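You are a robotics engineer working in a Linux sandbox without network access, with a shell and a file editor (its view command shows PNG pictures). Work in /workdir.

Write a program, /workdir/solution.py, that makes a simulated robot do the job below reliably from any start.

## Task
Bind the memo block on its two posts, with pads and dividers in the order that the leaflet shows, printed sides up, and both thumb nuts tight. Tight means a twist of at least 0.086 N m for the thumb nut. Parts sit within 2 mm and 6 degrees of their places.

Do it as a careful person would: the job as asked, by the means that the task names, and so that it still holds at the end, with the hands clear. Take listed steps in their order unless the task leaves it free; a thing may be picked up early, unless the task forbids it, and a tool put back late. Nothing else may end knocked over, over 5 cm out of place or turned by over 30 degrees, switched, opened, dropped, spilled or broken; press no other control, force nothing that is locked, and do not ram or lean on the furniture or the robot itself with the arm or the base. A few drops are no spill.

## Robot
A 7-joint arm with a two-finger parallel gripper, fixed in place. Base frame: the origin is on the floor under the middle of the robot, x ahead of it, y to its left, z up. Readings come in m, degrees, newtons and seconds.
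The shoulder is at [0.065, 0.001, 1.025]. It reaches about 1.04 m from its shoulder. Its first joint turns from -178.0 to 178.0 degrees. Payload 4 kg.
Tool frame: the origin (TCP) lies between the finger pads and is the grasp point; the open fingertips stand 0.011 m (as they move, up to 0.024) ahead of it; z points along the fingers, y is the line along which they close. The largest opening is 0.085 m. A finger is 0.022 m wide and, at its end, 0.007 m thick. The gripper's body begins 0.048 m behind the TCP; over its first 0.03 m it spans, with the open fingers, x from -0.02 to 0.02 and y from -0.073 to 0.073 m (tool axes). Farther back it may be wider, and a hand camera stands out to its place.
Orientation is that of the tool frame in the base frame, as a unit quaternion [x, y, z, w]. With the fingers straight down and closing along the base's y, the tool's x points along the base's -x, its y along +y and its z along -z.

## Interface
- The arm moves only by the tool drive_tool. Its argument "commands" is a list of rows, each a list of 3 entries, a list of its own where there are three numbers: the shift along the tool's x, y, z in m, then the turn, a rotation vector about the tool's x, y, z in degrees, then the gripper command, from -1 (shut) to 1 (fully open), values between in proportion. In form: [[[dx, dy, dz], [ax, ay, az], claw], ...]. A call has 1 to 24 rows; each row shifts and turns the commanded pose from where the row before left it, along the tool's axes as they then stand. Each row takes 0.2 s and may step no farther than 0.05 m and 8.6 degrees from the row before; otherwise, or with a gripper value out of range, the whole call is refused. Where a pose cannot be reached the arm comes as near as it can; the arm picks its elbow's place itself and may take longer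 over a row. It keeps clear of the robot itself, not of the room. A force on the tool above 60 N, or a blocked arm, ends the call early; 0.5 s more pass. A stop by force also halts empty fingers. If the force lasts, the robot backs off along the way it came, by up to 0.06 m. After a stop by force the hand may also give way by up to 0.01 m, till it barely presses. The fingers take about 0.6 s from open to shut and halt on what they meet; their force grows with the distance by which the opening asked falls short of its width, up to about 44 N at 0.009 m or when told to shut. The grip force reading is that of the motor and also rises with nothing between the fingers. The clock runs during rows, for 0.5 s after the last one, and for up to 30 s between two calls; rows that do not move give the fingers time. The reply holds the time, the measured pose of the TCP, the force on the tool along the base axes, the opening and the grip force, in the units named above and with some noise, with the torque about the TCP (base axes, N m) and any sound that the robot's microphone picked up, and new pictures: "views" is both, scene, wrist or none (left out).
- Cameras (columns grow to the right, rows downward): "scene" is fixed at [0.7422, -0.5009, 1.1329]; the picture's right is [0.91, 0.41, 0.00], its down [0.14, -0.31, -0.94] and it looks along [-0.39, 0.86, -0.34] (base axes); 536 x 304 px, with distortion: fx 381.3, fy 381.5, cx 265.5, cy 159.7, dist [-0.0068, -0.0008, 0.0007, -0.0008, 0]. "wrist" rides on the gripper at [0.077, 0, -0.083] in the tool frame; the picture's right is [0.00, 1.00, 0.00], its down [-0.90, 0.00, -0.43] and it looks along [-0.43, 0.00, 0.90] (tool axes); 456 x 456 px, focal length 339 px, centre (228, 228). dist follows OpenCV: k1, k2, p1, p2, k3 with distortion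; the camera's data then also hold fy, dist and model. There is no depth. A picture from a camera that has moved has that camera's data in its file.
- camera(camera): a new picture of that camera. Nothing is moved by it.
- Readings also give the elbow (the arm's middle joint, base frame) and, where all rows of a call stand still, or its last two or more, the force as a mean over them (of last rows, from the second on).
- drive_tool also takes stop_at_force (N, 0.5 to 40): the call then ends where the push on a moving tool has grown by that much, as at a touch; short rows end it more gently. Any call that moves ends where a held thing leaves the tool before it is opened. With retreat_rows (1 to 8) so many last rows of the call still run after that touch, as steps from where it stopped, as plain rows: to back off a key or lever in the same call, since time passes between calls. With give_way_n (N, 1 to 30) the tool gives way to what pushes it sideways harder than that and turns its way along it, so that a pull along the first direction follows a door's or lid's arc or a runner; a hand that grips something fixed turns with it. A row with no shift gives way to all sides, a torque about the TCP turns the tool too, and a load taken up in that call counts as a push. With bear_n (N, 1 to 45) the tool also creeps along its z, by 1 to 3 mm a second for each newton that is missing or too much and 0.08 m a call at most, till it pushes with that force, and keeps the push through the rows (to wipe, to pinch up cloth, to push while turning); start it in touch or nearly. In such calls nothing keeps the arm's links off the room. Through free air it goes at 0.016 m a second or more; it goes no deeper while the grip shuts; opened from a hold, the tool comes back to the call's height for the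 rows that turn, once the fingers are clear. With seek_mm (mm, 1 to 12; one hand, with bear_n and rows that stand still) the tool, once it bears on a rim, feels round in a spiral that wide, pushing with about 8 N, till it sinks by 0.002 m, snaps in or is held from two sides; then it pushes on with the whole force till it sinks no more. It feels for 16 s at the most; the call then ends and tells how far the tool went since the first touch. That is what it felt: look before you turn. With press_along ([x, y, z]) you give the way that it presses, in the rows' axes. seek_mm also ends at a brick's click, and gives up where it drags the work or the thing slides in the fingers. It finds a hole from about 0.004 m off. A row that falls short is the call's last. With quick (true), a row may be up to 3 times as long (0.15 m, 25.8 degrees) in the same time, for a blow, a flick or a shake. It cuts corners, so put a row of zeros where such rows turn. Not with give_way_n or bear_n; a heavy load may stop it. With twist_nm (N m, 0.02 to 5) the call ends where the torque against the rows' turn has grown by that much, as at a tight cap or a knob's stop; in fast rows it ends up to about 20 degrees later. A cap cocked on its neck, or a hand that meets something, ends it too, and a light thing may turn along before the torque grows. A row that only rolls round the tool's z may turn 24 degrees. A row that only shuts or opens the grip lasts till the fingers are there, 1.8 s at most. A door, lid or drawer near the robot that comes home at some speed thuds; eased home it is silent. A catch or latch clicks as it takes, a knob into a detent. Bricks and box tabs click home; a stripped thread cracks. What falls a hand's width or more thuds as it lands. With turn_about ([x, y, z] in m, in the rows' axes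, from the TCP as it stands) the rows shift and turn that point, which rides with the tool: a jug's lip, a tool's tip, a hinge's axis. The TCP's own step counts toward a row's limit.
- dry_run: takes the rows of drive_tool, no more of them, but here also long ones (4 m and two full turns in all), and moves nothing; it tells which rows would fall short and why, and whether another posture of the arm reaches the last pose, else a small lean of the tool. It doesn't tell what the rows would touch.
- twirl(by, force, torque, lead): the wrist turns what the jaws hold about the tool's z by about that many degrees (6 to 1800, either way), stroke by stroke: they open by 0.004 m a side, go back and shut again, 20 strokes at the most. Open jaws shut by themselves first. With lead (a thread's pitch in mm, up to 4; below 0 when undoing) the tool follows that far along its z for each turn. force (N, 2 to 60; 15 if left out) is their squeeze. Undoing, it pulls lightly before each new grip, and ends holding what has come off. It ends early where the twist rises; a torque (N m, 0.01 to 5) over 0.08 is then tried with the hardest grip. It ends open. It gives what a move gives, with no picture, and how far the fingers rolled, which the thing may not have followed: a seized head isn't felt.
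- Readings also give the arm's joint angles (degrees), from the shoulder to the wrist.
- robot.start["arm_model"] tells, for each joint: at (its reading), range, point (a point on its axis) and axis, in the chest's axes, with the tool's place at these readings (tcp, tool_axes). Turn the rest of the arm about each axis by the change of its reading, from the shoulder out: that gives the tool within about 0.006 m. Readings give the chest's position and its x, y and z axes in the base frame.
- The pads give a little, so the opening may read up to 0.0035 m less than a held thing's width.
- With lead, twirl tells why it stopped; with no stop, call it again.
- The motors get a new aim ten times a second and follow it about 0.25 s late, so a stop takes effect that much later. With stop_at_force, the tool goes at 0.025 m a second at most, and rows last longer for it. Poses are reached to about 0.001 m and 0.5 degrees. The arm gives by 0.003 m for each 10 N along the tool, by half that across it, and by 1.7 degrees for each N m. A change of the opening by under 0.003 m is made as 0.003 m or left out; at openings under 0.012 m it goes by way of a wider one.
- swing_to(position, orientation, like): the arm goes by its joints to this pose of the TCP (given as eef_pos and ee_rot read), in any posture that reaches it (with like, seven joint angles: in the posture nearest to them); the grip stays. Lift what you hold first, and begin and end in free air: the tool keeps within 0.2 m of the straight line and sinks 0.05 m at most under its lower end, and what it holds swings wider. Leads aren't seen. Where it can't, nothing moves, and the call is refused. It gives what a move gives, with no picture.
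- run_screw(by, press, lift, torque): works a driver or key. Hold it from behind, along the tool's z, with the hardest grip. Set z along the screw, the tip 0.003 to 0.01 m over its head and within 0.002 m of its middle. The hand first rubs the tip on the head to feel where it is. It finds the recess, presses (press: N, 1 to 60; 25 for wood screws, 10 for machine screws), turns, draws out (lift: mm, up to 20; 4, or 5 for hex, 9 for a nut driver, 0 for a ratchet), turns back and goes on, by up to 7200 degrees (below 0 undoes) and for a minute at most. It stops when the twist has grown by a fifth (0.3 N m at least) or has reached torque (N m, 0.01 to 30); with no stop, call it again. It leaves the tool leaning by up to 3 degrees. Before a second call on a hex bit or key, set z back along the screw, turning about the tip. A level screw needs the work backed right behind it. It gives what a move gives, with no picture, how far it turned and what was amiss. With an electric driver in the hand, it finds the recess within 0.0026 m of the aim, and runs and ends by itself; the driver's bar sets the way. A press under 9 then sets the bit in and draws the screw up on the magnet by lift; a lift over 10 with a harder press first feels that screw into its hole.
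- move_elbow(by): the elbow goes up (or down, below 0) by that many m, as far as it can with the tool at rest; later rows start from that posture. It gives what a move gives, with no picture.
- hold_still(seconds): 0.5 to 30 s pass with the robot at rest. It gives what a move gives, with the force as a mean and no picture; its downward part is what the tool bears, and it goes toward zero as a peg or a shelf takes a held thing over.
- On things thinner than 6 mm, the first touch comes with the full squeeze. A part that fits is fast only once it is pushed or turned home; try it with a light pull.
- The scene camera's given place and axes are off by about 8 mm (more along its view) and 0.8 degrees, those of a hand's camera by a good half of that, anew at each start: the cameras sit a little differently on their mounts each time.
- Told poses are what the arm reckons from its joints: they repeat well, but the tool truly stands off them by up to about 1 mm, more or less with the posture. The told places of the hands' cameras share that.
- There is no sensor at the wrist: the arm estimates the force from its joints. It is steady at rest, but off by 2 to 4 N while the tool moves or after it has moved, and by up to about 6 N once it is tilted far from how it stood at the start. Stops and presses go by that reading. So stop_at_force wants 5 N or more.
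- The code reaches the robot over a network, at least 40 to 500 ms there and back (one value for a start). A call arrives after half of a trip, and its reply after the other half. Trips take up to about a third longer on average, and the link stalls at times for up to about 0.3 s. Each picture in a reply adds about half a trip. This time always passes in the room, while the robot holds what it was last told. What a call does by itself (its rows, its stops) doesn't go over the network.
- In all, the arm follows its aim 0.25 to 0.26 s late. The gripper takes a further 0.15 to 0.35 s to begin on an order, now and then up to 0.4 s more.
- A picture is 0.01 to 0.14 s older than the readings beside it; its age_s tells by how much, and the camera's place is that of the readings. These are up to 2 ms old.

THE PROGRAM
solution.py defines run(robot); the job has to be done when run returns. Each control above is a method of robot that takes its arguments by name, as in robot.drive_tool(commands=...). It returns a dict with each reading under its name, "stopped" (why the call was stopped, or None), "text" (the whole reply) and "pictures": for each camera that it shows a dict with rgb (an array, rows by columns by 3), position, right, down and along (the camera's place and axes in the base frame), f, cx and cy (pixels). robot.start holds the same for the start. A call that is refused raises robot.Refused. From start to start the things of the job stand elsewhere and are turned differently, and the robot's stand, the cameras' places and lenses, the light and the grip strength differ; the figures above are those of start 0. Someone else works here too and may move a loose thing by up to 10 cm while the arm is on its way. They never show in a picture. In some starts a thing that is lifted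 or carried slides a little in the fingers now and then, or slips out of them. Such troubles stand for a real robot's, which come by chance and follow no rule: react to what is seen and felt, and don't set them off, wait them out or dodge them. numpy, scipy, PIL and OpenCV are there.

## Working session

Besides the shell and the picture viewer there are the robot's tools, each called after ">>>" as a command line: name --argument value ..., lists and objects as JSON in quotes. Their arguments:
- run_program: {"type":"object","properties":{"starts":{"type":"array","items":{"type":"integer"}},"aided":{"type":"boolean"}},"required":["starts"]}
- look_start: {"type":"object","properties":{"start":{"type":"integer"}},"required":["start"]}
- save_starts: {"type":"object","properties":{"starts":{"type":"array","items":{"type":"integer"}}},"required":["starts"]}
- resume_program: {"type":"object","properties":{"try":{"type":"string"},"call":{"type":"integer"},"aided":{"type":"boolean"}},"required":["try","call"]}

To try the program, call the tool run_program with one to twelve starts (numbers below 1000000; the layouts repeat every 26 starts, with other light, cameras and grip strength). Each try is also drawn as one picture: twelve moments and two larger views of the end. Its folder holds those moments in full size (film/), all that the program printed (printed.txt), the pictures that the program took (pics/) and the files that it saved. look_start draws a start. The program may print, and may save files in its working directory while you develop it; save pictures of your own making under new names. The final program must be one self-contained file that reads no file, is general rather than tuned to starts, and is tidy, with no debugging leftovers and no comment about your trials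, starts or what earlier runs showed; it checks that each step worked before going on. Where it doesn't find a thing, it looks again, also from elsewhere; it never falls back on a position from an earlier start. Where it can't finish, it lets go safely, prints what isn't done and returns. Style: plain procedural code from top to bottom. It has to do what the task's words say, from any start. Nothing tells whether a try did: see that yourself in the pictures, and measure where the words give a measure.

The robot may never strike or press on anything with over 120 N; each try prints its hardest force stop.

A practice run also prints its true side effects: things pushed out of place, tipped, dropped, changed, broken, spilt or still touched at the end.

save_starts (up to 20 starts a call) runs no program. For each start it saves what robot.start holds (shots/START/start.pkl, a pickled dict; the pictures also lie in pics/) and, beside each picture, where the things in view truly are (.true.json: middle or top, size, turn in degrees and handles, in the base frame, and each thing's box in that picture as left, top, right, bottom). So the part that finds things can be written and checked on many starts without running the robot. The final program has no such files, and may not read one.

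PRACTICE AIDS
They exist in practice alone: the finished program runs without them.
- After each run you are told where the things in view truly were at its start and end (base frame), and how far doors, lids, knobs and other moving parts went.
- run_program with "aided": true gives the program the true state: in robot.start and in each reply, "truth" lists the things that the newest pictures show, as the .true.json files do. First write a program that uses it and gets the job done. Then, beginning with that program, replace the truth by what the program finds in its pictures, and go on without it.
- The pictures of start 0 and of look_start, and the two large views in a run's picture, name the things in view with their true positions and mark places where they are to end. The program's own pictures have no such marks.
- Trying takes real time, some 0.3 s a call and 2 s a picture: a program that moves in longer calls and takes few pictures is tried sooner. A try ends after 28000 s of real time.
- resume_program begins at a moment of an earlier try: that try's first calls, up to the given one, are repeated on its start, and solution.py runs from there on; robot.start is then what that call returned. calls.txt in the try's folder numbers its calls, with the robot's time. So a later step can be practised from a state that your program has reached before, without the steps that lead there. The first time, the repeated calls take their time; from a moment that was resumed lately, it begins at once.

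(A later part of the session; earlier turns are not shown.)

```bash
cd /workdir && cat src/j_plan.py
```

```text
# ---------------------------------------------------------------- keeping clear of things

def slabs_of(job, without=(), coarse=False):
    """The top faces of all that stands on the table, as (pose, half sizes). The fingertips may brush rigid things,
    so these count a little lower than they are, and loose things a little higher."""
    slabs = [(job.leaflet.pose @ pose((0, 0, 0.008)), job.leaflet.half + 0.012),
             (pose(apply(job.leaflet.pose, (0, 0.15, 0)), turn('z', heading(job.leaflet.pose[:3, 0]))) @ pose((0, 0.03, 0.01)), (0.222, 0.04))]
    for board in job.boards:
        slabs.append((shifted(board.pose, -MM * UP), board.half + 1.5 * MM))
        slabs += [(board.pose @ pose((x, y, RAIL_HEIGHT - 0.5 * MM)), (0.004, 0.026)) for x, y in RAILS]
        slabs += [(board.pose @ pose((x, y, RAIL_HEIGHT - 0.5 * MM)), (0.004, 0.004)) for x, y in PINS]
    top = POST_TOP + 0.008 * bool(job.nuts_on)
    slabs.append((job.base.pose @ pose((0, 0, top * coarse)), job.base.half + 3 * MM))
    slabs.append((job.base.pose @ pose((0, -0.002, stack_height(job))), (0.061, 0.031)))
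    slabs += [(job.base.pose @ pose((x, POST_Y, top)), [0.014 if x in job.nuts_on else 0.006] * 2) for x in (-POST_X, POST_X)]
    for thing in job.loose:
        if thing.pose is not None and not any(thing is other for other in without):
            slabs.append((thing.pose @ pose((0, 0, 0.8 * MM)), thing.half + 1.5 * MM))
            if thing.tab is not None:
                slabs.append((thing.pose @ pose((thing.tab, -0.03, 0.8 * MM)), (0.0135, 0.0055)))
    return slabs


def headroom(job, slabs, points):
    """How high each point is above whatever lies under it."""
    room = points[..., 2] - job.table_z + MM
    low, high = points.reshape(-1, 3).min(axis=0), points.reshape(-1, 3).max(axis=0)
    for T, half in slabs:
        if np.linalg.norm((np.clip(T[:3, 3], low, high) - T[:3, 3])[:2]) < np.hypot(*half):
            local = apply(inverse(T), points)
            height = local[..., 2] / T[2, 2]
            over = (abs(local[..., 0] - height * T[2, 0]) < half[0]) & (abs(local[..., 1] - height * T[2, 1]) < half[1])
            room = np.where(over, np.minimum(room, height), room)
    return room


def fingertip_points(*gaps):
    return np.array([(x, side * (gap / 2 + y), tip_ahead(gap)) for gap in gaps for side in (-1, 1)
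                     for x in np.linspace(-0.011, 0.011, 7) for y in (0, 0.007)])


def hand_points(gap):
    """Points on the fingers above their tips, the gripper's body, the camera and the wrist."""
    boxes = finger_boxes(gap)
    boxes = boxes[1:3] + boxes[4:] + [corners_of((-0.02, -0.073, -0.078), (0.02, 0.073, -0.048)),
                                      corners_of((0.04, -0.04, -0.115), (0.1, 0.04, -0.075))]
    edges = [(a + b) / 2 for box in boxes for i, a in enumerate(box) for b in box[i:] if np.sum(a != b) < 2]
    return np.vstack([edges] + [round_rim((0, 0), 0.052, 8, 1)[:, :3] - back * UP for back in np.arange(0.1, 0.36, 0.05)])


def load_points(job):
    """Points on the hand and on what it holds, in the tool's axes."""
    points = [fingertip_points(job.gap), hand_points(job.gap)]
    if job.held is not None:
        points.append(apply(job.grip, grid(job.held.half, 0.02 if job.held.half[1] > 0.02 else 0.007).reshape(-1, 3) - job.held.thick * UP))
    return np.vstack(points)


def least_room(job, slabs, poses, points):
    return headroom(job, slabs, np.array([apply(T, points) for T in poses])).min()


def drawn_in(job, T, height, share):
    """The pose at another height, and this share of the way to an upright pose in the clear middle of the table."""
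    middle = SHOULDER + 0.42 * toward(job.bearing)
    lean = Rotation.from_matrix(T[:3, :3] @ fingers_down(yaw_of(T)).T).as_rotvec()
    position = T[:3, 3] + share * (middle - T[:3, 3])
    axes = Rotation.from_rotvec(lean * min(1, max(1 - share, 0.27 / (np.linalg.norm(lean) + 1e-9)))).as_matrix()
    return pose((*position[:2], height), axes @ fingers_down(yaw_of(T)))


def skimming(job, slabs, points, path):
    """The path with its heights changed so that the load is carried low and rises only where it has to."""
    places = np.array([T[:3, 3] for T in path])
    clouds = np.array([apply(T, points) for T in path])
    room = np.minimum(headroom(job, slabs, clouds).min(axis=1) - 0.014, clouds[..., 2].min(axis=1) - job.table_z - CARRY_HEIGHT)
    needs = np.r_[places[0, 2], (places[:, 2] - room)[1:-1], places[-1, 2]]
    apart = np.linalg.norm((clouds[1:] - clouds[:-1])[..., :2], axis=2)[:, -1].clip(0.008).cumsum()
    apart = abs(np.subtract.outer(*[np.r_[0, apart]] * 2))
    heights = (needs - 1.5 * np.maximum(apart - 0.016, 0)).max(axis=1)
    return through(path[0], *(shifted(T, (z - T[2, 3]) * UP) for T, z in zip(path, heights)), path[-1], step=0.018)


def route(job, start, goal):
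    """The shortest low way from start to goal that the arm can follow with the hand and its load clear of everything."""
    slabs, points, loaded = slabs_of(job, coarse=True), load_points(job), job.held is not None
    needed = min(0.012, least_room(job, slabs, (start, goal), points) - MM)
    lowest = min(start[2, 3], goal[2, 3])
    ways = [(rise * (1 + 4 * loaded) + 0.25 * max(shares) + 0.05 * sum(shares), rise, shares) for rise in (0, 0.025, 0.05, 0.08, 0.12, 0.18, 0.25)
            for shares in ((0, 0), (0.25, 0.25), (0.5, 0), (0, 0.5), (0.6, 0.6), (1, 0), (0, 1), (1, 1))]
    for _, rise, shares in sorted(ways):
        stops = [drawn_in(job, T, max(T[2, 3], lowest + rise), share) for T, share in zip((start, goal), shares)]
        close = through(start, *stops, goal, step=0.015)
        if loaded and rise == 0:
            close = skimming(job, slabs, points, close)
        if all(reachable(T, 0.006) for T in close[3:]) and least_room(job, slabs, close, points) > needed:
            return close if loaded else through(start, *stops, goal)
    return None


def travel(job, goal, gap=None):
    """Goes to a pose in free air. Where the arm doesn't get there, or its wrist has flipped, it rises and goes by its joints."""
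    job.gap = job.gap if gap is None else gap
    raise_elbow(job)
    path = route(job, job.aim, goal) if job.reading['joint angles'][5] > 0 else None
    if path is not None and follow(job, path):
        if off_aim(job) > 1.5 * MM:
            job.aim = job.tool
            move(job, goal)
        return True
    if job.held is not None and not holding(job):
        return False
    high = job.table_z + 0.27
    move(job, shifted(job.aim, 0.03 * UP), drawn_in(job, job.aim, high, 0.7))
    swing(job, drawn_in(job, goal, high, 0.7))
    path = route(job, job.aim, goal)
    return path is not None and follow(job, path)


def aimed_at(point, axes, distance):
    """The pose from which the camera has the point at that distance, a little above the middle of its picture."""
    sight = axes @ CAMERA_AXES @ unit(np.array([0, -0.17, 1]))
    return pose(point - distance * sight - axes @ CAMERA_AT, axes)


def viewpoint(job, point, distance, aside=0.0):
    """A pose within reach and clear of things from which to look down on the point, or that far to one side of it."""
    slabs, points, near_yaw = slabs_of(job, coarse=True), load_points(job), wrap(yaw_of(job.aim) - bearing(point))
    yaws = sorted((0, -25, 25, -50, 50), key=lambda yaw: abs(yaw - near_yaw))
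    poses = [aimed_at(point, fingers_down(bearing(point) + yaw, lean), distance + further) @ pose((0, aside, 0))
             for further in (0, 0.05, 0.1) for lean in (15, 25, 35, 5, 45) for yaw in yaws]
    return next((T for T in poses if reachable(T, -0.01) and least_room(job, slabs, [T], points) > 0.02), None)


def sighting_pose(job, hover):
    """A low pose near the hover pose from which the camera sees the free posts and the block past what the hand holds."""
    ahead, across = unit(hover[:3, 0] * (1, 1, 0)), unit(hover[:3, 1] * (1, 1, 0))
    (top, place), foot = top_of_block(job), max(stack_height(job), POST_TOP - 0.02)
    posts = np.vstack([corners_of((x - 0.007, POST_Y - 0.007, foot), (x + 0.007, POST_Y + 0.007, POST_TOP)) for x in free_posts(job)])
    marks = [apply(job.base.pose, posts), apply(job.base.pose @ place, top.rim[:, :3])]
    slabs, points = slabs_of(job, coarse=True), load_points(job)
    poses = [shifted(hover, rise * UP + side * across - back * ahead) for rise in (0.004, 0.02, 0.04, 0.07)
             for side in np.arange(-6, 7) * 0.015 for back in (0, 0.02, 0.04, 0.06)]
    for T in sorted(poses, key=lambda T: 4 * T[2, 3] + np.linalg.norm((T - hover)[:2, 3]) + np.linalg.norm((T - job.aim)[:2, 3])):
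        view = Record(**{**vars(job.view), 'tool': T, 'camera': T @ pose(CAMERA_AT, CAMERA_AXES)})
        clear = clear_of(view, held_box(job, view))
        post_share, rim_share = (sample(clear, project(view, spots[None])).mean() for spots in marks)
        if post_share > 0.999 and rim_share > 0.55 and reachable(T) and least_room(job, slabs, [T], points) > 0.005:
            return T
    return None


# ---------------------------------------------------------------- choosing grasps and places

def seat_of(job, thing):
    """Where the thing's top face lies once it is on its posts."""
    if thing.name == 'nut':
        return job.base.pose @ pose((free_posts(job)[0], POST_Y, stack_height(job) + thing.thick))
    return job.base.pose @ pose((0, POST_Y - thing.holes[0, 1], stack_height(job) + thing.thick))


def placing_pose(job, thing, grip):
    """The tool's pose that holds the thing just above its posts, or None if the arm can't take it with this grip."""
    seat = shifted(seat_of(job, thing), (POST_TOP - stack_height(job) + HOVER) * UP)
    if thing.name == 'nut':
        axes = fingers_down(bearing(seat[:3, 3]))
        return pose(seat[:3, 3] - axes @ grip[:3, 3], axes) if angle_between(grip[:3, 2], -UP) < 8 else None
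    poses = [T @ inverse(grip) for T in [seat] + [half_turned(seat)] * (thing.name == 'strip')]
    leaflet, points = slabs_of(job)[:2], hand_points(0.06)
    return min((T for T in poses if reachable(T, -0.01) and abs(roll_of(T)) < MAX_ROLL - 5
                and least_room(job, leaflet, [shifted(T, -0.04 * UP)], points) > 0.005), key=lambda T: abs(roll_of(T)), default=None)


def plan_grasps(job, thing, without=(), skew=0.0, roll=0.0):
    """The ways to take the thing across its width. A leaning fingertip bites even on a thin edge.
    Skew and roll turn the fingers from square to the thing's sides, about its normal and about its length."""
    is_nut, slabs, square = thing.name == 'nut', slabs_of(job, [thing, *without]), skew == roll == 0
    slant, drop = abs(np.tan(np.radians(skew))), thing.half[1] * abs(np.sin(np.radians(roll)))
    width = 2 * thing.half[1] * np.hypot(1, slant) + 0.012 * slant
    tips, hand = fingertip_points(width + OPEN_BY, width + OPEN_BY / 2, width), hand_points(width + OPEN_BY)
    wanted, least = (0.0095, 0.005) if is_nut else (0.0055, 0.0013 if square else 0.0005)
    shifts = np.array([0.0]) if is_nut else np.arange(-0.048, 0.049, 0.004) * (1 - 0.6 * slant)
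    plans = []
    for spin in range(0, 360, 15 if is_nut else 180):
        frame = thing.pose @ pose(np.zeros(3), turn('x', roll) @ turn('z', spin + skew))
        for lean in (0, 15, 25, 35, 45) if is_nut else (14, 22, 30, 38, 46, 54):
            axes, up = fingers_down(0, lean), frame[:3, 2]
            bite = axes @ (-0.011, 0, tip_ahead(width))
            first = frame @ pose(-(bite + drop) * UP - (axes @ (0, 0, 0.016) if is_nut else bite + (0.005, 0, 0)) * (1, 0, 0), axes)
            moves = shifts[:, None, None] * thing.pose[:3, 0] - wanted * up
            lack = np.maximum(-headroom(job, slabs, apply(first, tips) + moves).min(axis=1),
                              0.003 - headroom(job, slabs, apply(first, hand) + moves).min(axis=1))
            for shift, depth in zip(shifts, wanted - np.maximum(lack, 0) * up[2]):
                T = shifted(first, shift * thing.pose[:3, 0] - depth * up)
                on_tab = thing.tab is not None and abs(shift + 0.002 * frame[:3, 0] @ thing.pose[:3, 0] - thing.tab) < 0.024 + 0.026 * slant
                if depth > least and not on_tab and abs(roll_of(T)) < MAX_ROLL - 12 and reachable(T) and reachable(shifted(T, 0.03 * up)):
                    cost = (abs(shift) / 0.03 + lean / 20 + max(0, wanted - 0.0015 - depth) / MM + (abs(skew) + abs(roll)) / 12
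                            + max(0, abs(roll_of(T)) - 125) / 20 + abs(roll_of(T)) / 300)
                    plans.append(Record(tool=T, up=up, width=width, depth=depth, cost=cost, square=square, spin=spin, lean=lean, shift=shift,
                                        skew=skew, roll=roll))
    return plans


def best_grasp(job, thing, to_bind):
    """The best grasp; for a thing that is to go on its posts, one that allows this without setting it down on the way."""
    plans, slope = plan_grasps(job, thing), np.degrees(np.arcsin(thing.pose[2, 1]))
    if thing.name != 'nut' and (len(thing.failed) > 1 or all(plan.depth < 0.002 for plan in plans)):
        ways = [(skew, -roll) for skew in (0, -12, 12, -20, 20, -28, 28) for roll in np.arange(0, slope * 1.1, np.copysign(4, slope)).tolist() or [0]]
        plans += [plan for skew, roll in ways[1:] for plan in plan_grasps(job, thing, (), skew, roll)]
    best, level = None, angle_between(thing.pose[:3, 2], UP) < 1
    for plan in sorted(plans, key=lambda plan: plan.cost):
        if best is not None and plan.cost - 3.0 * thing.upside_down > best.cost:
            break
        plan.cost += sum(2.0 for old in thing.failed if old.spin == plan.spin and abs(old.shift - plan.shift) < 0.012 and old.square == plan.square)
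        grip, plan.direct = inverse(plan.tool) @ thing.pose, to_bind and plan.square and (level or thing.name != 'nut')
        if thing.upside_down:
            plan.direct = plan.direct and plan.lean > 45 and plan.shift * np.sign(grip[0, 0]) < -0.035
            plan.cost -= 3.0 * plan.direct
        elif plan.direct:
            placing = placing_pose(job, thing, grip)
            plan.direct = placing is not None
            plan.cost += max(0, abs(roll_of(placing)) - 125) / 20 if plan.direct else 0.0
        plan.cost += 4.0 * (to_bind and not plan.direct)
        best = plan if best is None or plan.cost < best.cost else best
    return best


def lying_on(job, thing, views):
    """The loose things that lie on this one, as their heights and the colours where they overlap show."""
    found = []
    face = apply(thing.pose, grid(thing.half - MM, 0.002).reshape(-1, 3))
    if thing.tab is not None:
        face = np.vstack([face, apply(thing.pose, grid((0.011, 0.003), 0.002).reshape(-1, 3) + (thing.tab, -0.03, 0))])
    for other in job.loose:
        if other is thing or other.pose is None:
            continue
        local = apply(inverse(other.pose), face)
        under = (abs(local[:, :2]) < other.half - MM).all(axis=1)
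        if other.name == 'nut':
            under &= np.linalg.norm(local[:, :2], axis=1) < other.half[0] - MM
        if under.sum() > 2:
            theirs, own, _ = mosaic(views, face[None, under], [lambda v, t=t: odds_of(v, t.colours) for t in (other, thing)])
            if np.mean(theirs - own) + np.clip(-local[under, 2].mean() / 0.004, -0.7, 0.7) > 0:
                found.append(other)
    return found


def free_places(job, thing):
    """The poses in which the held thing could lie flat with room for the fingers, the handiest first."""
    points = job.points[::2, ::2]
    ground = -headroom(job, slabs_of(job), points) + MM
    levels = [job.table_z] + [board.pose[2, 3] for board in job.boards]
    radius, places = np.linalg.norm((points - SHOULDER)[..., :2], axis=2), []
    crowded = cv2.distanceTransform((ground < job.table_z + 0.02).astype(np.uint8), cv2.DIST_L2, 5) * 0.004
    inland = cv2.distanceTransform(job.on_table[::2, ::2], cv2.DIST_L2, 5) * 0.004
    cost = (0.5 * np.linalg.norm((points - job.aim[:3, 3])[..., :2], axis=2) + abs(radius - 0.5)
            + 3 * np.maximum(0.08 - np.minimum(crowded, inland), 0) + (radius > 0.67))
    needs, now = Record(name='space', half=np.maximum(thing.half + (0.008, 0.016), 0.03)), heading((job.aim @ job.grip)[:3, 0])
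    for yaw in range(0, 180, 15):
        face = stencils(needs, yaw, 0.004, 0.009)[0]
        for level in levels:
            flat = (abs(ground - level) < 0.2 * MM) & (inland > 0)
            fits = (cv2.filter2D(flat.astype(np.float32), -1, face, borderType=cv2.BORDER_CONSTANT) > 0.9995) & (abs(radius - 0.53) < 0.2)
            places += [(cost[row, column] + abs(wrap(way - now)) / 900, (*points[row, column, :2], level + thing.thick), way)
                       for row, column in np.argwhere(fits[::2, ::2]) * 2 for way in (yaw, yaw + 180)]
    slabs, space = slabs_of(job), grid(needs.half, 0.004)
    for slot in [board.pose @ pose((x, y, RAIL_HEIGHT)) for board in job.boards for x, y in SLOTS if thing.name != 'nut']:
        if headroom(job, slabs, apply(slot, space)).min() > 0:
            at = np.argmin(np.linalg.norm((points - slot[:3, 3])[..., :2], axis=2))
            places += [(cost.flat[at] - 0.1, tuple(slot[:3, 3] + thing.thick * UP), heading(way * slot[:3, 0])) for way in (1, -1)]
    return (pose(position, turn('z', yaw)) for _, position, yaw in sorted(places))


def can_lower_to(job, slabs, T):
    return (reachable(T, -0.01) and reachable(shifted(T, 0.04 * UP)) and abs(roll_of(T)) < 140
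            and least_room(job, slabs, [T], hand_points(0.07)) > 0.004)


def parking_pose(job, thing):
    """A pose of the tool that lays the held thing down with the fingertips level, if possible so that the next grasp is a direct one."""
    unroll = Rotation.align_vectors([job.grip[:3, 2] * (1, 0, 1)], [job.grip[:3, 2]])[0].as_matrix()
    grip, slabs, tried = pose(job.grip[:3, 3], unroll @ job.grip[:3, :3]), slabs_of(job), []
    for place in free_places(job, thing):
        T = place @ inverse(grip)
        if all(abs(T - other)[:3].max() > 0.1 for other in tried) and can_lower_to(job, slabs, T):
            plan = best_grasp(job, Record(**{**vars(thing), 'pose': place, 'failed': []}), True)
            if plan is not None and plan.direct and plan.cost < 4:
                return T
            tried.append(T)
        if len(tried) > 30:
            break
    return next(iter(tried), None)


def toppling_pose(job, thing):
    """A pose of the tool that stands the held sheet on its far end, leaning past upright over a free place, or None."""
    way, slabs = np.sign(job.grip[0, 0]), slabs_of(job)
    foot = pose((way * thing.half[0], 0, 0))
    for place in free_places(job, thing):
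        T = place @ inverse(foot) @ pose(np.zeros(3), turn('y', way * TOPPLE)) @ inverse(job.grip @ foot)
        if abs(roll_of(T)) > 60 and can_lower_to(job, slabs, T):
            return T
    return None


def pressing_pose(job, thing, slabs, shift):
    """A pose with the shut fingertips on the thing, from which the hand can slide it by this shift, or None."""
    points, corner = np.vstack([fingertip_points(0.012), hand_points(0.012)]), np.array([-0.011, 0, tip_ahead(0.012)])
    spots = apply(thing.pose, grid(thing.half * (0.6, 0.4), 0.01).reshape(-1, 3))
    for spot in sorted(spots, key=lambda spot: np.linalg.norm(spot - thing.pose[:3, 3] - 0.01 * unit(shift)) + spot[2]):
        for axes in (fingers_down(bearing(spot) + yaw, lean) for lean in (14, 30, 46) for yaw in (0, -45, 45, -90, 90)):
            start = pose(spot - axes @ corner, axes)
            path = [shifted(start, by) for by in (0.03 * UP, 0 * UP, shift / 2, shift)]
            if all(reachable(T) for T in path) and least_room(job, slabs, path, points) > 1.5 * MM:
                return start
    return None


def plan_slide(job, thing, without):
    """For a thing that can't be taken where it lies: a pressing pose and a shift that bring it where it can, or None.
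    A leaning thing would not follow the fingers down its slope."""
    slabs, underside = slabs_of(job, without), apply(thing.pose, grid(thing.half - 4 * MM, 0.005) - thing.thick * UP)
    room, inward = min(headroom(job, slabs, underside).min(), 0), SHOULDER + 0.45 * toward(job.bearing) - thing.pose[:3, 3]
    ways = [toward(heading(thing.pose[:3, 0]) + angle) for angle in range(0, 360, 15)]
    ways = sorted((way for way in ways if way @ thing.pose[:3, 2] < 0.1), key=lambda way: -way @ inward)
    for shift in (length * way for length in (0.03, 0.05, 0.08, 0.12, 0.16) for way in ways):
        end = shifted(thing.pose, shift)
        on_table = sample(job.on_table, (box_of(thing, end)[None, :, :2] - job.points[0, 0, :2]) / 0.002).all()
        if on_table and headroom(job, slabs, underside + np.linspace(0.2, 1, 9).reshape(-1, 1, 1, 1) * shift).min() > room - MM:
            if any(plan.depth > 0.002 for plan in plan_grasps(job, Record(**{**vars(thing), 'pose': end}), without)):
                start = pressing_pose(job, thing, slabs, shift + 0.01 * unit(shift))
                if start is not None:
                    return start, shift + 0.01 * unit(shift)
    return None
```

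```bash
cd /workdir && cat src/k_steps.py src/z_debug.py
```

```text
# ---------------------------------------------------------------- looking around

def look(job):
    """A picture from the hand camera, once the arm has come to rest."""
    drive(job, [job.aim], views='wrist')
    view = job.view = make_view(job.reading['pictures']['wrist'], job.reading['finger_gap'])
    view.camera = nudged(view.told, job.mount)
    job.bias, job.tool = job.bias + (view.tool - job.tool)[:3, 3], view.tool
    if job.green is not None:
        label_view(view, job.green)
    return view


def look_at(job, point, distance=0.21):
    goal = viewpoint(job, point, distance)
    if goal is not None:
        travel(job, goal)
    return look(job)


def high_pose(direction, lean, radius=0.46, height=0.48):
    axes = fingers_down(direction, lean)
    return pose(SHOULDER * [1, 1, 0] + radius * toward(direction) + (TABLE_Z + height) * UP - axes @ CAMERA_AT, axes)


def survey(job, directions=(-40, -20, 0, 20, 40), **placing):
    """Pictures of the whole table from high above it."""
    if bearing(job.aim[:3, 3]) > job.bearing:
        directions = directions[::-1]
    views = []
    for direction in directions:
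        goal = high_pose(job.bearing + direction, **{'lean': 40, **placing})
        (move if job.aim[2, 3] > TABLE_Z + 0.3 else travel)(job, goal)
        views.append(look(job))
    return views


def touch_base(job):
    """The height of the base's top, by a touch with the fingertips, or None if it isn't where it should be."""
    axes, corner = fingers_down(bearing(job.base.pose[:3, 3]) + 30, 14), np.array([-0.011, 0, tip_ahead(0.01)])
    on_top = pose(apply(job.base.pose, (0, -0.012, 0)) - axes @ corner, axes)
    travel(job, shifted(on_top, 0.06 * UP), gap=0.012)
    move(job, shifted(on_top, 0.015 * UP))
    touched = feel(job, -0.023 * UP, 5.0) > 2 * MM
    level = apply(job.tool, corner)[2]
    move(job, shifted(on_top, 0.06 * UP))
    return level if touched and abs(level - TABLE_Z - BASE_HEIGHT) < 0.006 else None


def calibrate_at_base(job, earlier, pairs):
    """Finds the camera's mount and the table's height exactly, from three views of the base and a touch on its top."""
    middle, views = job.base.pose[:3, 3], []
    for yaw in (-110, 0, 110):
        travel(job, pose(middle + 0.11 * UP, fingers_down(bearing(middle) + yaw)))
        views.append(look(job))
    found = [job.base.pose for view in views if find_base(job, [view])]
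    level = touch_base(job) if len(found) == 3 and np.ptp(found, axis=0).max() < 0.05 else None
    if level is None:
        return False
    top = grid(job.base.half, 0.018).reshape(-1, 3)
    pixels = [project(view, apply(fit(job.base, T, [view], (), UNCALIBRATED)[0], top)) for T, view in zip(found, views)]
    level_pairs = [Record(a=views[i], b=views[i - 1], at_a=pixels[i], at_b=pixels[i - 1]) for i in range(3)]
    job.table_z, job.mount = level - BASE_HEIGHT, fit_mount(earlier + views, pairs, level_pairs, level)
    return find_base(job, views)


def take_stock(job):
    """Finds the leaflet, the boards, the base and the loose things, and reads the order. Tells whether that has worked."""
    move(job, shifted(job.aim, max(TABLE_Z + 0.33 - job.aim[2, 3], 0) * UP), gap=FULL_GAP)
    swing(job, high_pose(job.bearing + np.copysign(40, bearing(job.aim[:3, 3]) - job.bearing), 40))
    views = survey(job)
    move(job, high_pose(job.bearing, 64, radius=0.42))
    views.append(look(job))
    swing(job, high_pose(job.bearing, 20))
    job.green, pairs = table_colour(views[:5]), shared_spots(views)
    job.mount = fit_mount(views, pairs)
    for view in views:
        label_view(view, job.green)
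    if not find_leaflet(job, views, pairs):
        return False
    map_table(job, views[:5])
    if not (find_base(job, views[:5]) and calibrate_at_base(job, views, pairs)):
        return False
    find_leaflet(job, views, pairs)
    map_table(job, views[:5])
    refresh(job, views[:5])
    job.order = read_order(job, views[5]) + ['cover', 'strip']
    return True


def look_for(job, thing):
    """Looks for a thing that has gone from its place: near there, on the memo block, and then all over the table."""
    if thing.last_seen is not None:
        refresh(job, [look_at(job, np.array([*thing.last_seen[:2], job.table_z]), 0.33)])
    if thing.pose is None:
        view = look_at(job, job.base.pose[:3, 3], 0.26)
        for height in np.linspace(stack_height(job), POST_TOP, 3) + thing.thick:
            if thing.pose is None:
                thing.pose = job.base.pose @ pose((0, 0, height))
                refresh(job, [view])
    if thing.pose is None:
        refresh(job, survey(job))
    if thing.pose is None:
        refresh(job, survey(job, (-52, -30, -10, 10, 30, 52), lean=30, radius=0.53, height=0.44))
    return thing.pose is not None


def held_box(job, view):
    """Boxes around what the hand holds."""
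    if job.held is None:
        return []
    (x, y), tab, T = job.held.half + 1.5 * MM, job.held.tab, view.tool @ job.grip
    boxes = [corners_of((-x, -y, -job.held.thick), (x, y, 0))]
    if tab is not None:
        boxes.append(corners_of((tab - 0.014, -y - 0.008, -job.held.thick), (tab + 0.014, -y, 0)))
    return [apply(T, box) for box in boxes]


def look_for_base(job):
    """Looks for the base, which isn't where it was, from higher up and on both sides of what the hand holds."""
    for distance, aside in ((0.3, 0.11), (0.3, -0.11), (0.42, 0.18), (0.42, -0.18)):
        goal = viewpoint(job, job.base.pose[:3, 3], distance, aside)
        if goal is not None and travel(job, goal):
            view = look(job)
            if find_base(job, [view], held_box(job, view)):
                return True
    return False


# ---------------------------------------------------------------- picking up and setting down

def refit_held(job, view, fresh=False):
    """Fits the held thing in the fingers. Tells how far it has shifted there, or None if it isn't seen."""
    thing, expected = job.held, view.tool @ job.grip
    slack = LEVEL if thing.name == 'nut' else IN_FINGERS if job.grasp.square else slack_for(thing, FREE)
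    ends = [(-POST_X, 0, 0), (POST_X, 0, 0)] if len(thing.holes) else [(0, 0, 0)]
    start = right_way_round(thing, expected, [view], None) if fresh and thing.name != 'strip' else expected
    before = fit(thing, start, [view], None, FIXED, 0)[1]
    T, share = max((fit(thing, start, [view], None, slack, miss) for miss in (0.002, 0.005, 0.012)), key=lambda entry: entry[1])
    if max(share, before) < (0.75 if thing.name == 'nut' and fresh and not thing.failed else 0.5):
        return None
    if fresh or share > before + 0.04:
        job.grip = inverse(view.tool) @ T
    job.dbg = before, share
    return np.linalg.norm(apply(view.tool @ job.grip, ends) - apply(start, ends), axis=1).max()


def let_go(job):
    """Opens the fingers, lifts the hand clear, and counts what it held as loose again."""
    thing, place = job.held, job.tool @ job.grip
    kept = holding(job)
    set_gap(job, max(2 * thing.half[1], job.reading['finger_gap']) + OPEN_BY)
    job.held, thing.pose, thing.last_seen = None, place if kept else None, place[:3, 3]
    job.loose = sorted([*job.loose, thing], key=lambda other: (other.name == 'nut', other.name == 'strip'))
    move(job, shifted(job.aim, 0.012 * UP), shifted(job.aim, max(0.035, job.base.pose[2, 3] + 0.035 - job.aim[2, 3]) * UP), step=0.015)


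def set_down(job):
    """Lays the held thing on a free place."""
    goal = parking_pose(job, job.held) if holding(job) else None
    if goal is not None and travel(job, shifted(goal, 0.025 * UP)) and holding(job):
        refit_held(job, look(job))
        room = least_room(job, slabs_of(job), [job.aim], load_points(job))
        feel(job, -(room - 1.5 * MM) * UP)
    elif holding(job):
        feel(job, -least_room(job, slabs_of(job), [job.aim], load_points(job)) * UP)
    let_go(job)


def turn_over(job):
    """Stands the held sheet on its end, tilts it past upright and lets it sink onto its other face."""
    goal = toppling_pose(job, job.held)
    if goal is None or not (travel(job, shifted(goal, 0.02 * UP)) and holding(job)):
        return set_down(job)
    feel(job, -0.02 * UP)
    set_gap(job, 2 * job.held.half[1] + 2 * OPEN_BY)
    turn_face(job.held)
    let_go(job)


def slide_free(job, thing):
    """Presses on a thing that can't be taken where it lies, and slides it to where it can. Tells whether that was tried."""
    plan = plan_slide(job, thing, [thing]) or plan_slide(job, thing, job.loose)
    if plan is None or not travel(job, shifted(plan[0], 0.03 * UP), gap=0.012):
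        return False
    move(job, shifted(plan[0], 0.01 * UP))
    feel(job, -0.014 * UP)
    move(job, shifted(job.aim, plan[1]), step=0.005, bear_n=8.0, press_along=(-job.tool[2, :3]).tolist())
    job.aim, thing.pose, thing.failed = job.tool, shifted(thing.pose, 0.7 * plan[1]), []
    move(job, shifted(job.aim, 0.04 * UP))
    return True


def clear_away(job, thing, depth):
    """Moves a thing that is in the way to a free place. Tells whether it has been moved."""
    taken = depth < 3 and pick_up(job, thing, False, depth + 1)
    if taken:
        set_down(job)
    return taken


def unearth(job, thing):
    """Looks for a lost thing. While it isn't seen, the parts that it is likeliest to lie under are moved aside."""
    def distance(other):
        return other.pose[2, 2] if thing.last_seen is None else np.linalg.norm(other.pose[:2, 3] - thing.last_seen[:2])

    if look_for(job, thing):
        return True
    sheets = [other for other in job.loose if other.pose is not None and other.name not in ('nut', 'strip')]
    for other in sorted(sheets, key=distance)[:3]:
        if other.pose is not None:
            clear_away(job, other, 0)
        if look_for(job, thing):
            return True
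    return False


def pick_up(job, thing, to_bind, depth=0):
    """One try at taking the thing; another thing may have to be moved out of its way instead."""
    before = thing.pose
    views = [look_at(job, before[:3, 3])]
    refresh(job, views)
    if thing.pose is None or np.linalg.norm(thing.pose[:3, 3] - before[:3, 3]) > 0.03:
        return False
    for other in lying_on(job, thing, views)[:1]:
        clear_away(job, other, depth)
        return False
    check_face(thing, views[0])
    plan, before = best_grasp(job, thing, to_bind), thing.pose
    if plan is None or not plan.square:
        beside = [other for other in job.loose if other is not thing and other.pose is not None
                  and np.linalg.norm(other.pose[:3, 3] - before[:3, 3]) < 0.14 and plan_grasps(job, thing, [other])
                  and not any(top is thing for top in lying_on(job, other, views))]
        if beside and clear_away(job, beside[0], depth):
            return False
    stuck = plan is None or len(thing.failed) > (2 if plan.square else 0)
    if stuck and slide_free(job, thing) or plan is None or not approach(job, thing, plan):
        return False

    views.append(look(job))
    refresh(job, views[1:])
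    if thing.pose is None or np.linalg.norm(thing.pose[:2, 3] - before[:2, 3]) > 0.004:
        return False
    hidden = look_alikes(job, thing)
    T = fit(thing, thing.pose, views, hidden, FREE if thing.name == 'nut' else slack_for(thing, FREE), 0.003)[0]
    if thing.name == 'nut' and angle_between(T[:3, 2], UP) < 7:
        T = fit(thing, pose(T[:3, 3]), views, hidden, UPRIGHT, 0.003)[0]
    thing.pose = laid_flat(job, thing, T, views, hidden)
    if lying_on(job, thing, views):
        return False
    check_face(thing, views[1])
    plan = best_grasp(job, thing, to_bind)
    if plan is None:
        slide_free(job, thing)
    return plan is not None and grasp(job, thing, plan)


def approach(job, thing, plan):
    """Brings the open fingers to just above the grasp. One that the arm can't get to counts as failed."""
    there = travel(job, shifted(plan.tool, 0.03 * plan.up), gap=plan.width + OPEN_BY)
    thing.failed += [] if there else [plan]
    return there


def grasp(job, thing, plan):
    """Takes the thing as planned and lifts it. Tells whether it is then seen in the fingers."""
    if not approach(job, thing, plan):
        return False
    settle_at(job, shifted(plan.tool, (plan.depth + 0.004) * plan.up))
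    short = feel(job, (plan.tool - job.tool)[:3, 3] - min(len(thing.failed), 2) * 0.5 * MM * plan.up)
    job.held, job.grip, job.grasp = thing, inverse(job.tool) @ thing.pose, plan
    job.loose = [other for other in job.loose if other is not thing]
    if short < max(plan.depth - MM, 1.5 * MM):
        set_gap(job, 2 * thing.half[1] - SQUEEZE_BY)
        if holding(job):
            lift = job.base.pose[2, 3] + POST_TOP + 0.015 - thing.pose[2, 3] if on_base(job, thing.pose) else 0.0
            move(job, shifted(job.aim, 0.008 * plan.up), shifted(job.aim, 0.008 * plan.up + max(lift, 0.024) * UP), step=0.008)
    if holding(job) and refit_held(job, look(job), fresh=True) is not None and holding(job):
        return True
    thing.failed.append(plan)
    set_down(job)
    return False


# ---------------------------------------------------------------- binding

def hover_over_posts(job):
    """Brings the held thing to just above its posts, after a look at the base from beside it. Gives that pose, or None."""
    thing = job.held
    for _ in range(4):
        goal = placing_pose(job, thing, job.grip)
        beside = None if goal is None else sighting_pose(job, goal)
        if beside is None or not (travel(job, beside) and holding(job)):
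            return None
        view = look(job)
        if refit_held(job, view) is None:
            return None
        if not refit_base(job, view, held_box(job, view)):
            if not (find_base(job, [view], held_box(job, view)) or look_for_base(job)):
                return None
            continue
        for _ in range(3):
            goal = placing_pose(job, thing, job.grip)
            if goal is None or not (move(job, shifted(goal, 0.004 * UP), goal, step=0.018) and holding(job)):
                return None
            slid = refit_held(job, look(job))
            if slid is None or not holding(job):
                return None
            if slid < 0.7 * MM:
                return placing_pose(job, thing, job.grip)
    return None


def is_seated(job, part):
    """Looks at a part that has been let go on the posts. Tells whether its holes are on them, and whether it lies flat."""
    view = look_at(job, job.base.pose[:3, 3] + stack_height(job) * UP, 0.19)
    T, share = fit(job.base, job.base.pose, [view], [box_of(part, seat_of(job, part)), *stack_boxes(job)], LEVEL, 0.004)
    job.base.pose = T if share > 0.5 else job.base.pose
    seat, posts = seat_of(job, part), post_boxes(job)
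    flat, flat_share = fit(part, seat, [view], posts, LEVEL, 0.004, with_bores=False)
    starts = [flat, shifted(seat, 0.006 * UP), seat @ pose((0, 0.001, 0.007), turn('x', 15))]
    raised, share = max((fit(part, T, [view], posts, slack_for(part, FREE), with_bores=False) for T in starts), key=lambda entry: entry[1])
    lies_flat = flat_share > max(0.5, share - 0.15)
    part.pose = flat if lies_flat else raised
    off = np.linalg.norm((apply(part.pose, part.holes) - apply(seat, part.holes))[:, :2], axis=1).max()
    shows = face_share(part, part.pose, [view], part.colours + part.shades, posts)
    part.off = flat_share, share, off, shows, angle_between(raised[:3, 2], UP), raised[2, 3] - seat[2, 3]
    return max(share, flat_share) > 0.5 and shows > 0.4 and off < 5 * MM, lies_flat


def press_down(job, part):
    """Presses a part that hangs on the posts down onto the stack, with the shut fingers between the posts."""
    spot = apply(job.base.pose, (0, POST_Y, stack_height(job) + part.thick))
    yaws = heading(job.base.pose[:3, 0]) + np.array([-90, 90])
    goal = pose(spot + tip_ahead(0) * UP, fingers_down(min(yaws, key=lambda yaw: abs(wrap(yaw - bearing(spot))))))
    above = shifted(goal, (POST_TOP - stack_height(job) + 0.012) * UP)
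    travel(job, above, gap=0.012)
    feel(job, (goal - above)[:3, 3] - MM * UP, 10.0)
    move(job, above, step=0.02)


def thread_on(job):
    """Lowers the held part over both posts and lets it go. Tells whether it then lies on the stack."""
    part = job.held
    for _ in range(3):
        hover = hover_over_posts(job)
        if hover is None:
            break
        down = apply(hover, load_points(job))[:, 2].min() - (seat_of(job, part)[2, 3] - part.thick) - MM
        depth = min(HOVER + 0.0045, down)
        sunk = ease_down(job, hover, apply(job.grip, part.holes), depth)
        slid = refit_held(job, look(job))
        if sunk > depth - 1.5 * MM and slid is not None and slid < 2 * MM:
            move(job, shifted(job.aim, -max(down - sunk, 0) * UP), step=0.005, stop_at_force=14.0)
            let_go(job)
            on_posts, lies_flat = is_seated(job, part)
            if on_posts and not lies_flat:
                press_down(job, part)
                on_posts, lies_flat = is_seated(job, part)
            return on_posts and lies_flat
        move(job, shifted(hover, 0.01 * UP), step=0.01)
    set_down(job)
    return False


def tighten(job):
    """Turns the nut between the fingers till the twist stops it twice running. Tells by how many turns, or 0 if it never does."""
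    turns = 0.0
    for _ in range(8):
        note(job, job.robot.twirl(by=1800, force=15, torque=NUT_TWIST, lead=THREAD_LEAD))
        rolled = abs(job.reading['fingers rolled'])
        job.gap, turns = job.reading['finger_gap'], turns + rolled / 360
        if job.gap < 2 * job.held.half[1] or turns > FULL_TURNS + 4:
            break
        if 'torque' in (job.reading['stopped'] or '') and rolled < 30:
            return turns
    return 0.0


def take_off(job):
    """Undoes a nut that hasn't run down as it should, and lays it aside."""
    for _ in range(4 * (job.gap > 2 * job.held.half[1])):
        note(job, job.robot.twirl(by=-1800, force=15, lead=-THREAD_LEAD))
        if job.reading['stopped']:
            break
    job.gap = 2 * job.held.half[1] + (-SQUEEZE_BY if holding(job) else OPEN_BY)
    move(job, shifted(job.aim, 0.04 * UP), step=0.01)
    set_down(job)


def screw_on(job):
    """Starts the held nut on the free post and turns it down tight. Tells whether it has run all the way down and is tight."""
    nut, hover = job.held, hover_over_posts(job)
    if hover is None:
        set_down(job)
        return False
    if ease_down(job, hover, job.grip[None, :3, 3], HOVER + 0.004) < HOVER + 0.001:
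        follow(job, [job.aim] * 2, bear_n=8.0, seek_mm=4.0)
    axis = pose(apply(job.tool, job.grip[:3, 3]))
    follow(job, [axis @ pose(np.zeros(3), turn('z', -8 * k)) @ inverse(axis) @ job.aim for k in range(1, 13)])
    set_gap(job, 2 * nut.half[1] + OPEN_BY)
    seat = seat_of(job, nut)
    settle_at(job, pose((*seat[:2, 3], job.tool[2, 3] - MM), hover[:3, :3]))
    if tighten(job) < FULL_TURNS - 2:
        take_off(job)
        return False
    job.held = None
    move(job, shifted(job.aim, 0.04 * UP), step=0.01)
    return True


def bind(job, thing):
    """Puts one part or nut on, with as many tries as it takes within reason."""
    for _ in range(20):
        if thing.pose is None and not unearth(job, thing):
            return False
        if not pick_up(job, thing, True):
            continue
        if not job.grasp.direct:
            set_down(job)
        elif thing.upside_down:
            turn_over(job)
        elif thing.name == 'nut':
            if screw_on(job):
                job.nuts_on.append(free_posts(job)[0])
                return True
        elif thread_on(job):
            job.loose = [other for other in job.loose if other is not thing]
            job.stack.append(thing)
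            return True
    return False


def run(robot):
    parts, nuts = make_parts(), [make_nut(), make_nut()]
    job = Record(robot=robot, gap=FULL_GAP, bias=np.zeros(3), mount=np.zeros(6), green=None, table_z=TABLE_Z, held=None, stack=[], nuts_on=[],
                 loose=[*parts.values(), *nuts], bearing=table_bearing(robot.start['pictures']['scene']),
                 leaflet=make_thing('leaflet', ['white', 'grey'], (0.42, 0.3, 0.001)),
                 base=make_thing('base', ['grey', 'white', 'cream'], (0.1391, 0.0734, BASE_HEIGHT)))
    note(job, robot.start)
    if not any(take_stock(job) for _ in range(3)):
        print('Not done: the leaflet or the base was not found.')
        return
    things = [parts[name] for name in job.order] + nuts
    for done, thing in enumerate(things):
        if not bind(job, thing):
            print('Not done:', ', '.join(rest.name for rest in things[done:]))
            break
    travel(job, high_pose(job.bearing, 20), gap=FULL_GAP)


# ==== dev only
import pickle as _pk, copy as _cp, time as _tm, traceback as _tb
np.set_printoptions(precision=2,suppress=True,linewidth=220)
_LOG=[]; _J=[None]; _SN=[]; _NV=[0]; _DEPTH=[0]
def _p(*a):
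    j=_J[0]; _LOG.append(('%5.0f v%-3d '%(j.reading['clock'],_NV[0]) if j is not None and hasattr(j,'reading') else '')+' '*_DEPTH[0]+' '.join(str(x) for x in a))
def _ps(T): return 'None' if T is None else '(%.1f %.1f %.1f y%.1f t%.1f)'%(*(T[:3,3]*1000),heading(T[:3,0]),angle_between(T[:3,2],UP*np.sign(T[2,2])))
def _fm(x):
    if isinstance(x,np.ndarray) and x.shape==(4,4): return _ps(x)
    if isinstance(x,Record) and hasattr(x,'name'): return x.name
    if isinstance(x,Record) and hasattr(x,'cost'): return 'plan(%sspin%d lean%d shift%.0f depth%.1f cost%.1f roll%.0f %s)'%('' if x.square else 'skew%d/%d '%(x.skew,x.roll),x.spin,x.lean,x.shift*1000,x.depth*1000,x.cost,roll_of(x.tool),'direct' if getattr(x,'direct',0) else 'INDIRECT')
    if isinstance(x,Record): return ''
    if isinstance(x,(float,np.floating)): return '%.2fm'%(x*1000) if abs(x)<0.1 else '%.2f'%x
    if isinstance(x,list) and x and isinstance(x[0],np.ndarray): return ''
    if isinstance(x,(list,tuple)): return '['+' '.join(_fm(y) for y in x[:4])+']'
    if isinstance(x,np.ndarray): return ''
    return str(x)
def _snap(tag):
    j=_J[0]; _SN.append((tag,_NV[0],_cp.deepcopy({k:v for k,v in vars(j).items() if k not in('robot','view','reading','points','on_table','near_table')})))
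def _wrap(name,pre=False,post=None,snap=False):
    f=globals()[name]
    def g(*a,**k):
        if a and isinstance(a[0],Record) and hasattr(a[0],'robot'): _J[0]=a[0]
        if snap: _snap(name+' '+' '.join(_fm(x) for x in a[1:2]))
        if pre: _p(name,*[_fm(x) for x in a[1:]]); _DEPTH[0]+=1
        try: r=f(*a,**k)
        finally: _DEPTH[0]-=pre
        e=post(r,*a) if post else ''
        if e is not None: _p(name,*([] if pre else [_fm(x) for x in a[1:2]]),'->',_fm(r),e)
        return r
    globals()[name]=g
_GAPS=[]; _CLK=[]
def _look(r,*a): _NV[0]+=1; _GAPS.append(r.gap); _CLK.append(_J[0].reading['clock'])
def _st(j): return 'gap%.1f F%.0f'%(j.reading['finger_gap']*1000,j.reading['grip_force'])
_wrap('look',post=_look)
for _n in('take_stock','look_for','look_for_base','set_down','hover_over_posts','press_down','thread_on','screw_on','swing'): _wrap(_n,True,snap=True)
_wrap('pick_up',True,snap=True,post=lambda r,j,*a:_st(j))
_wrap('calibrate_at_base',post=lambda r,j,*a:'mount %s %s table %.1f base %s'%(j.mount[:3]*1000,np.degrees(j.mount[3:]),j.table_z*1000,_ps(j.base.pose)))
_wrap('best_grasp',snap=True,post=lambda r,j,t,*a:_ps(t.pose)+' sh%.2f'%getattr(t,'share',0))
_wrap('lying_on',post=lambda r,*a:'' if r else None)
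_wrap('ease_down',post=lambda r,j,g,s,d:'of %.1f miss %s F%s'%(d*1000,((apply(g,s)-apply(j.tool,s))[:,:2]*1000).ravel(),j.reading['contact_force']))
_wrap('feel',post=lambda r,j,*a:('touch' if 'as much' in str(j.reading['stopped']) else '')+' z%.1f'%(j.tool[2,3]*1000))
_wrap('refit_held',snap=True,post=lambda r,j,*a:_ps(j.grip)+' '+_st(j)+' sh%.2f %.2f'%getattr(j,'dbg',(0,0)))
_wrap('refit_base',snap=True,post=lambda r,j,*a:_ps(j.base.pose))
_wrap('slide_free',True,snap=True); _wrap('plan_slide',post=lambda r,*a:'' if r is None else _ps(r[0])+str(r[1]*1000)); _wrap('turn_face'); _wrap('turn_over',True); _wrap('is_itself',post=lambda r,j,t,T,*a:None if r else _ps(T)); _wrap('tighten'); _wrap('take_off',True); _wrap('unearth',True)
_wrap('find_base',post=lambda r,j,*a:_ps(j.base.pose))
_wrap('is_seated',snap=True,post=lambda r,j,p:'flat%.2f free%.2f off%.1f shows%.2f tilt%.1f dz%.1f base %s'%(*(np.array(p.off)*(1,1,1000,1,1,1000)),_ps(j.base.pose)))
_wrap('route',post=lambda r,j,a,b:None if r is not None else 'NO ROUTE to '+_ps(b))
def _fol(r,j,path,*a):
    q=j.reading['joint angles']
    if not r and 'as much as was asked' not in str(j.reading['stopped']): _p('SHORT %s want %s at %s %s'%(str(j.reading['stopped'] or j.reading['text'].replace('\n','|'))[:150],_ps(path[-1]),_ps(j.tool),q))
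    elif q[5]<5 or j.reading['elbow'][2]<0.97 or abs(q[4])>100 or abs(q[6])>170: _p('ODD',q,'bend %.0f roll %.0f'%(bend_of(j.tool),roll_of(j.tool)))
_wrap('follow',post=_fol)
_wrap('parking_pose'); _wrap('toppling_pose'); _wrap('sighting_pose',post=lambda r,j,h:'' if r is None else str(((r-h)[:3,3]@j.base.pose[:3,:3]*1000).round()))
_wrap('read_order',post=lambda r,*a:'' if r!='blue purple green teal yellow red orange white pink'.split() else None)
_run=run
def run(robot):
    t0=_tm.process_time(); tw=robot.twirl
    class R:
        def __getattr__(s,n): return getattr(robot,n)
        def twirl(s,**k):
            r=tw(**k); _p('twirl',r['stopped'],'z%.1f'%(r['eef_pos'][2]*1000),r.get('fingers rolled'),r['contact_force'],r.get('sound','')); return r
    try: _run(R())
    except Exception: _p(_tb.format_exc()); print(_tb.format_exc()[-500:])
    j=_J[0]; open('log.txt','w').write('\n'.join(_LOG)+'\n')
    _pk.dump(dict(snaps=_SN,gaps=_GAPS,clocks=_CLK,fixed={k:getattr(j,k,None) for k in('on_table','near_table')},origin=j.points[0,0] if hasattr(j,'points') else None),open('snaps.pkl','wb'))
    print('stack',len(j.stack),'nuts',len(j.nuts_on),'views',_NV[0],'cpu',round(_tm.process_time()-t0))
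```

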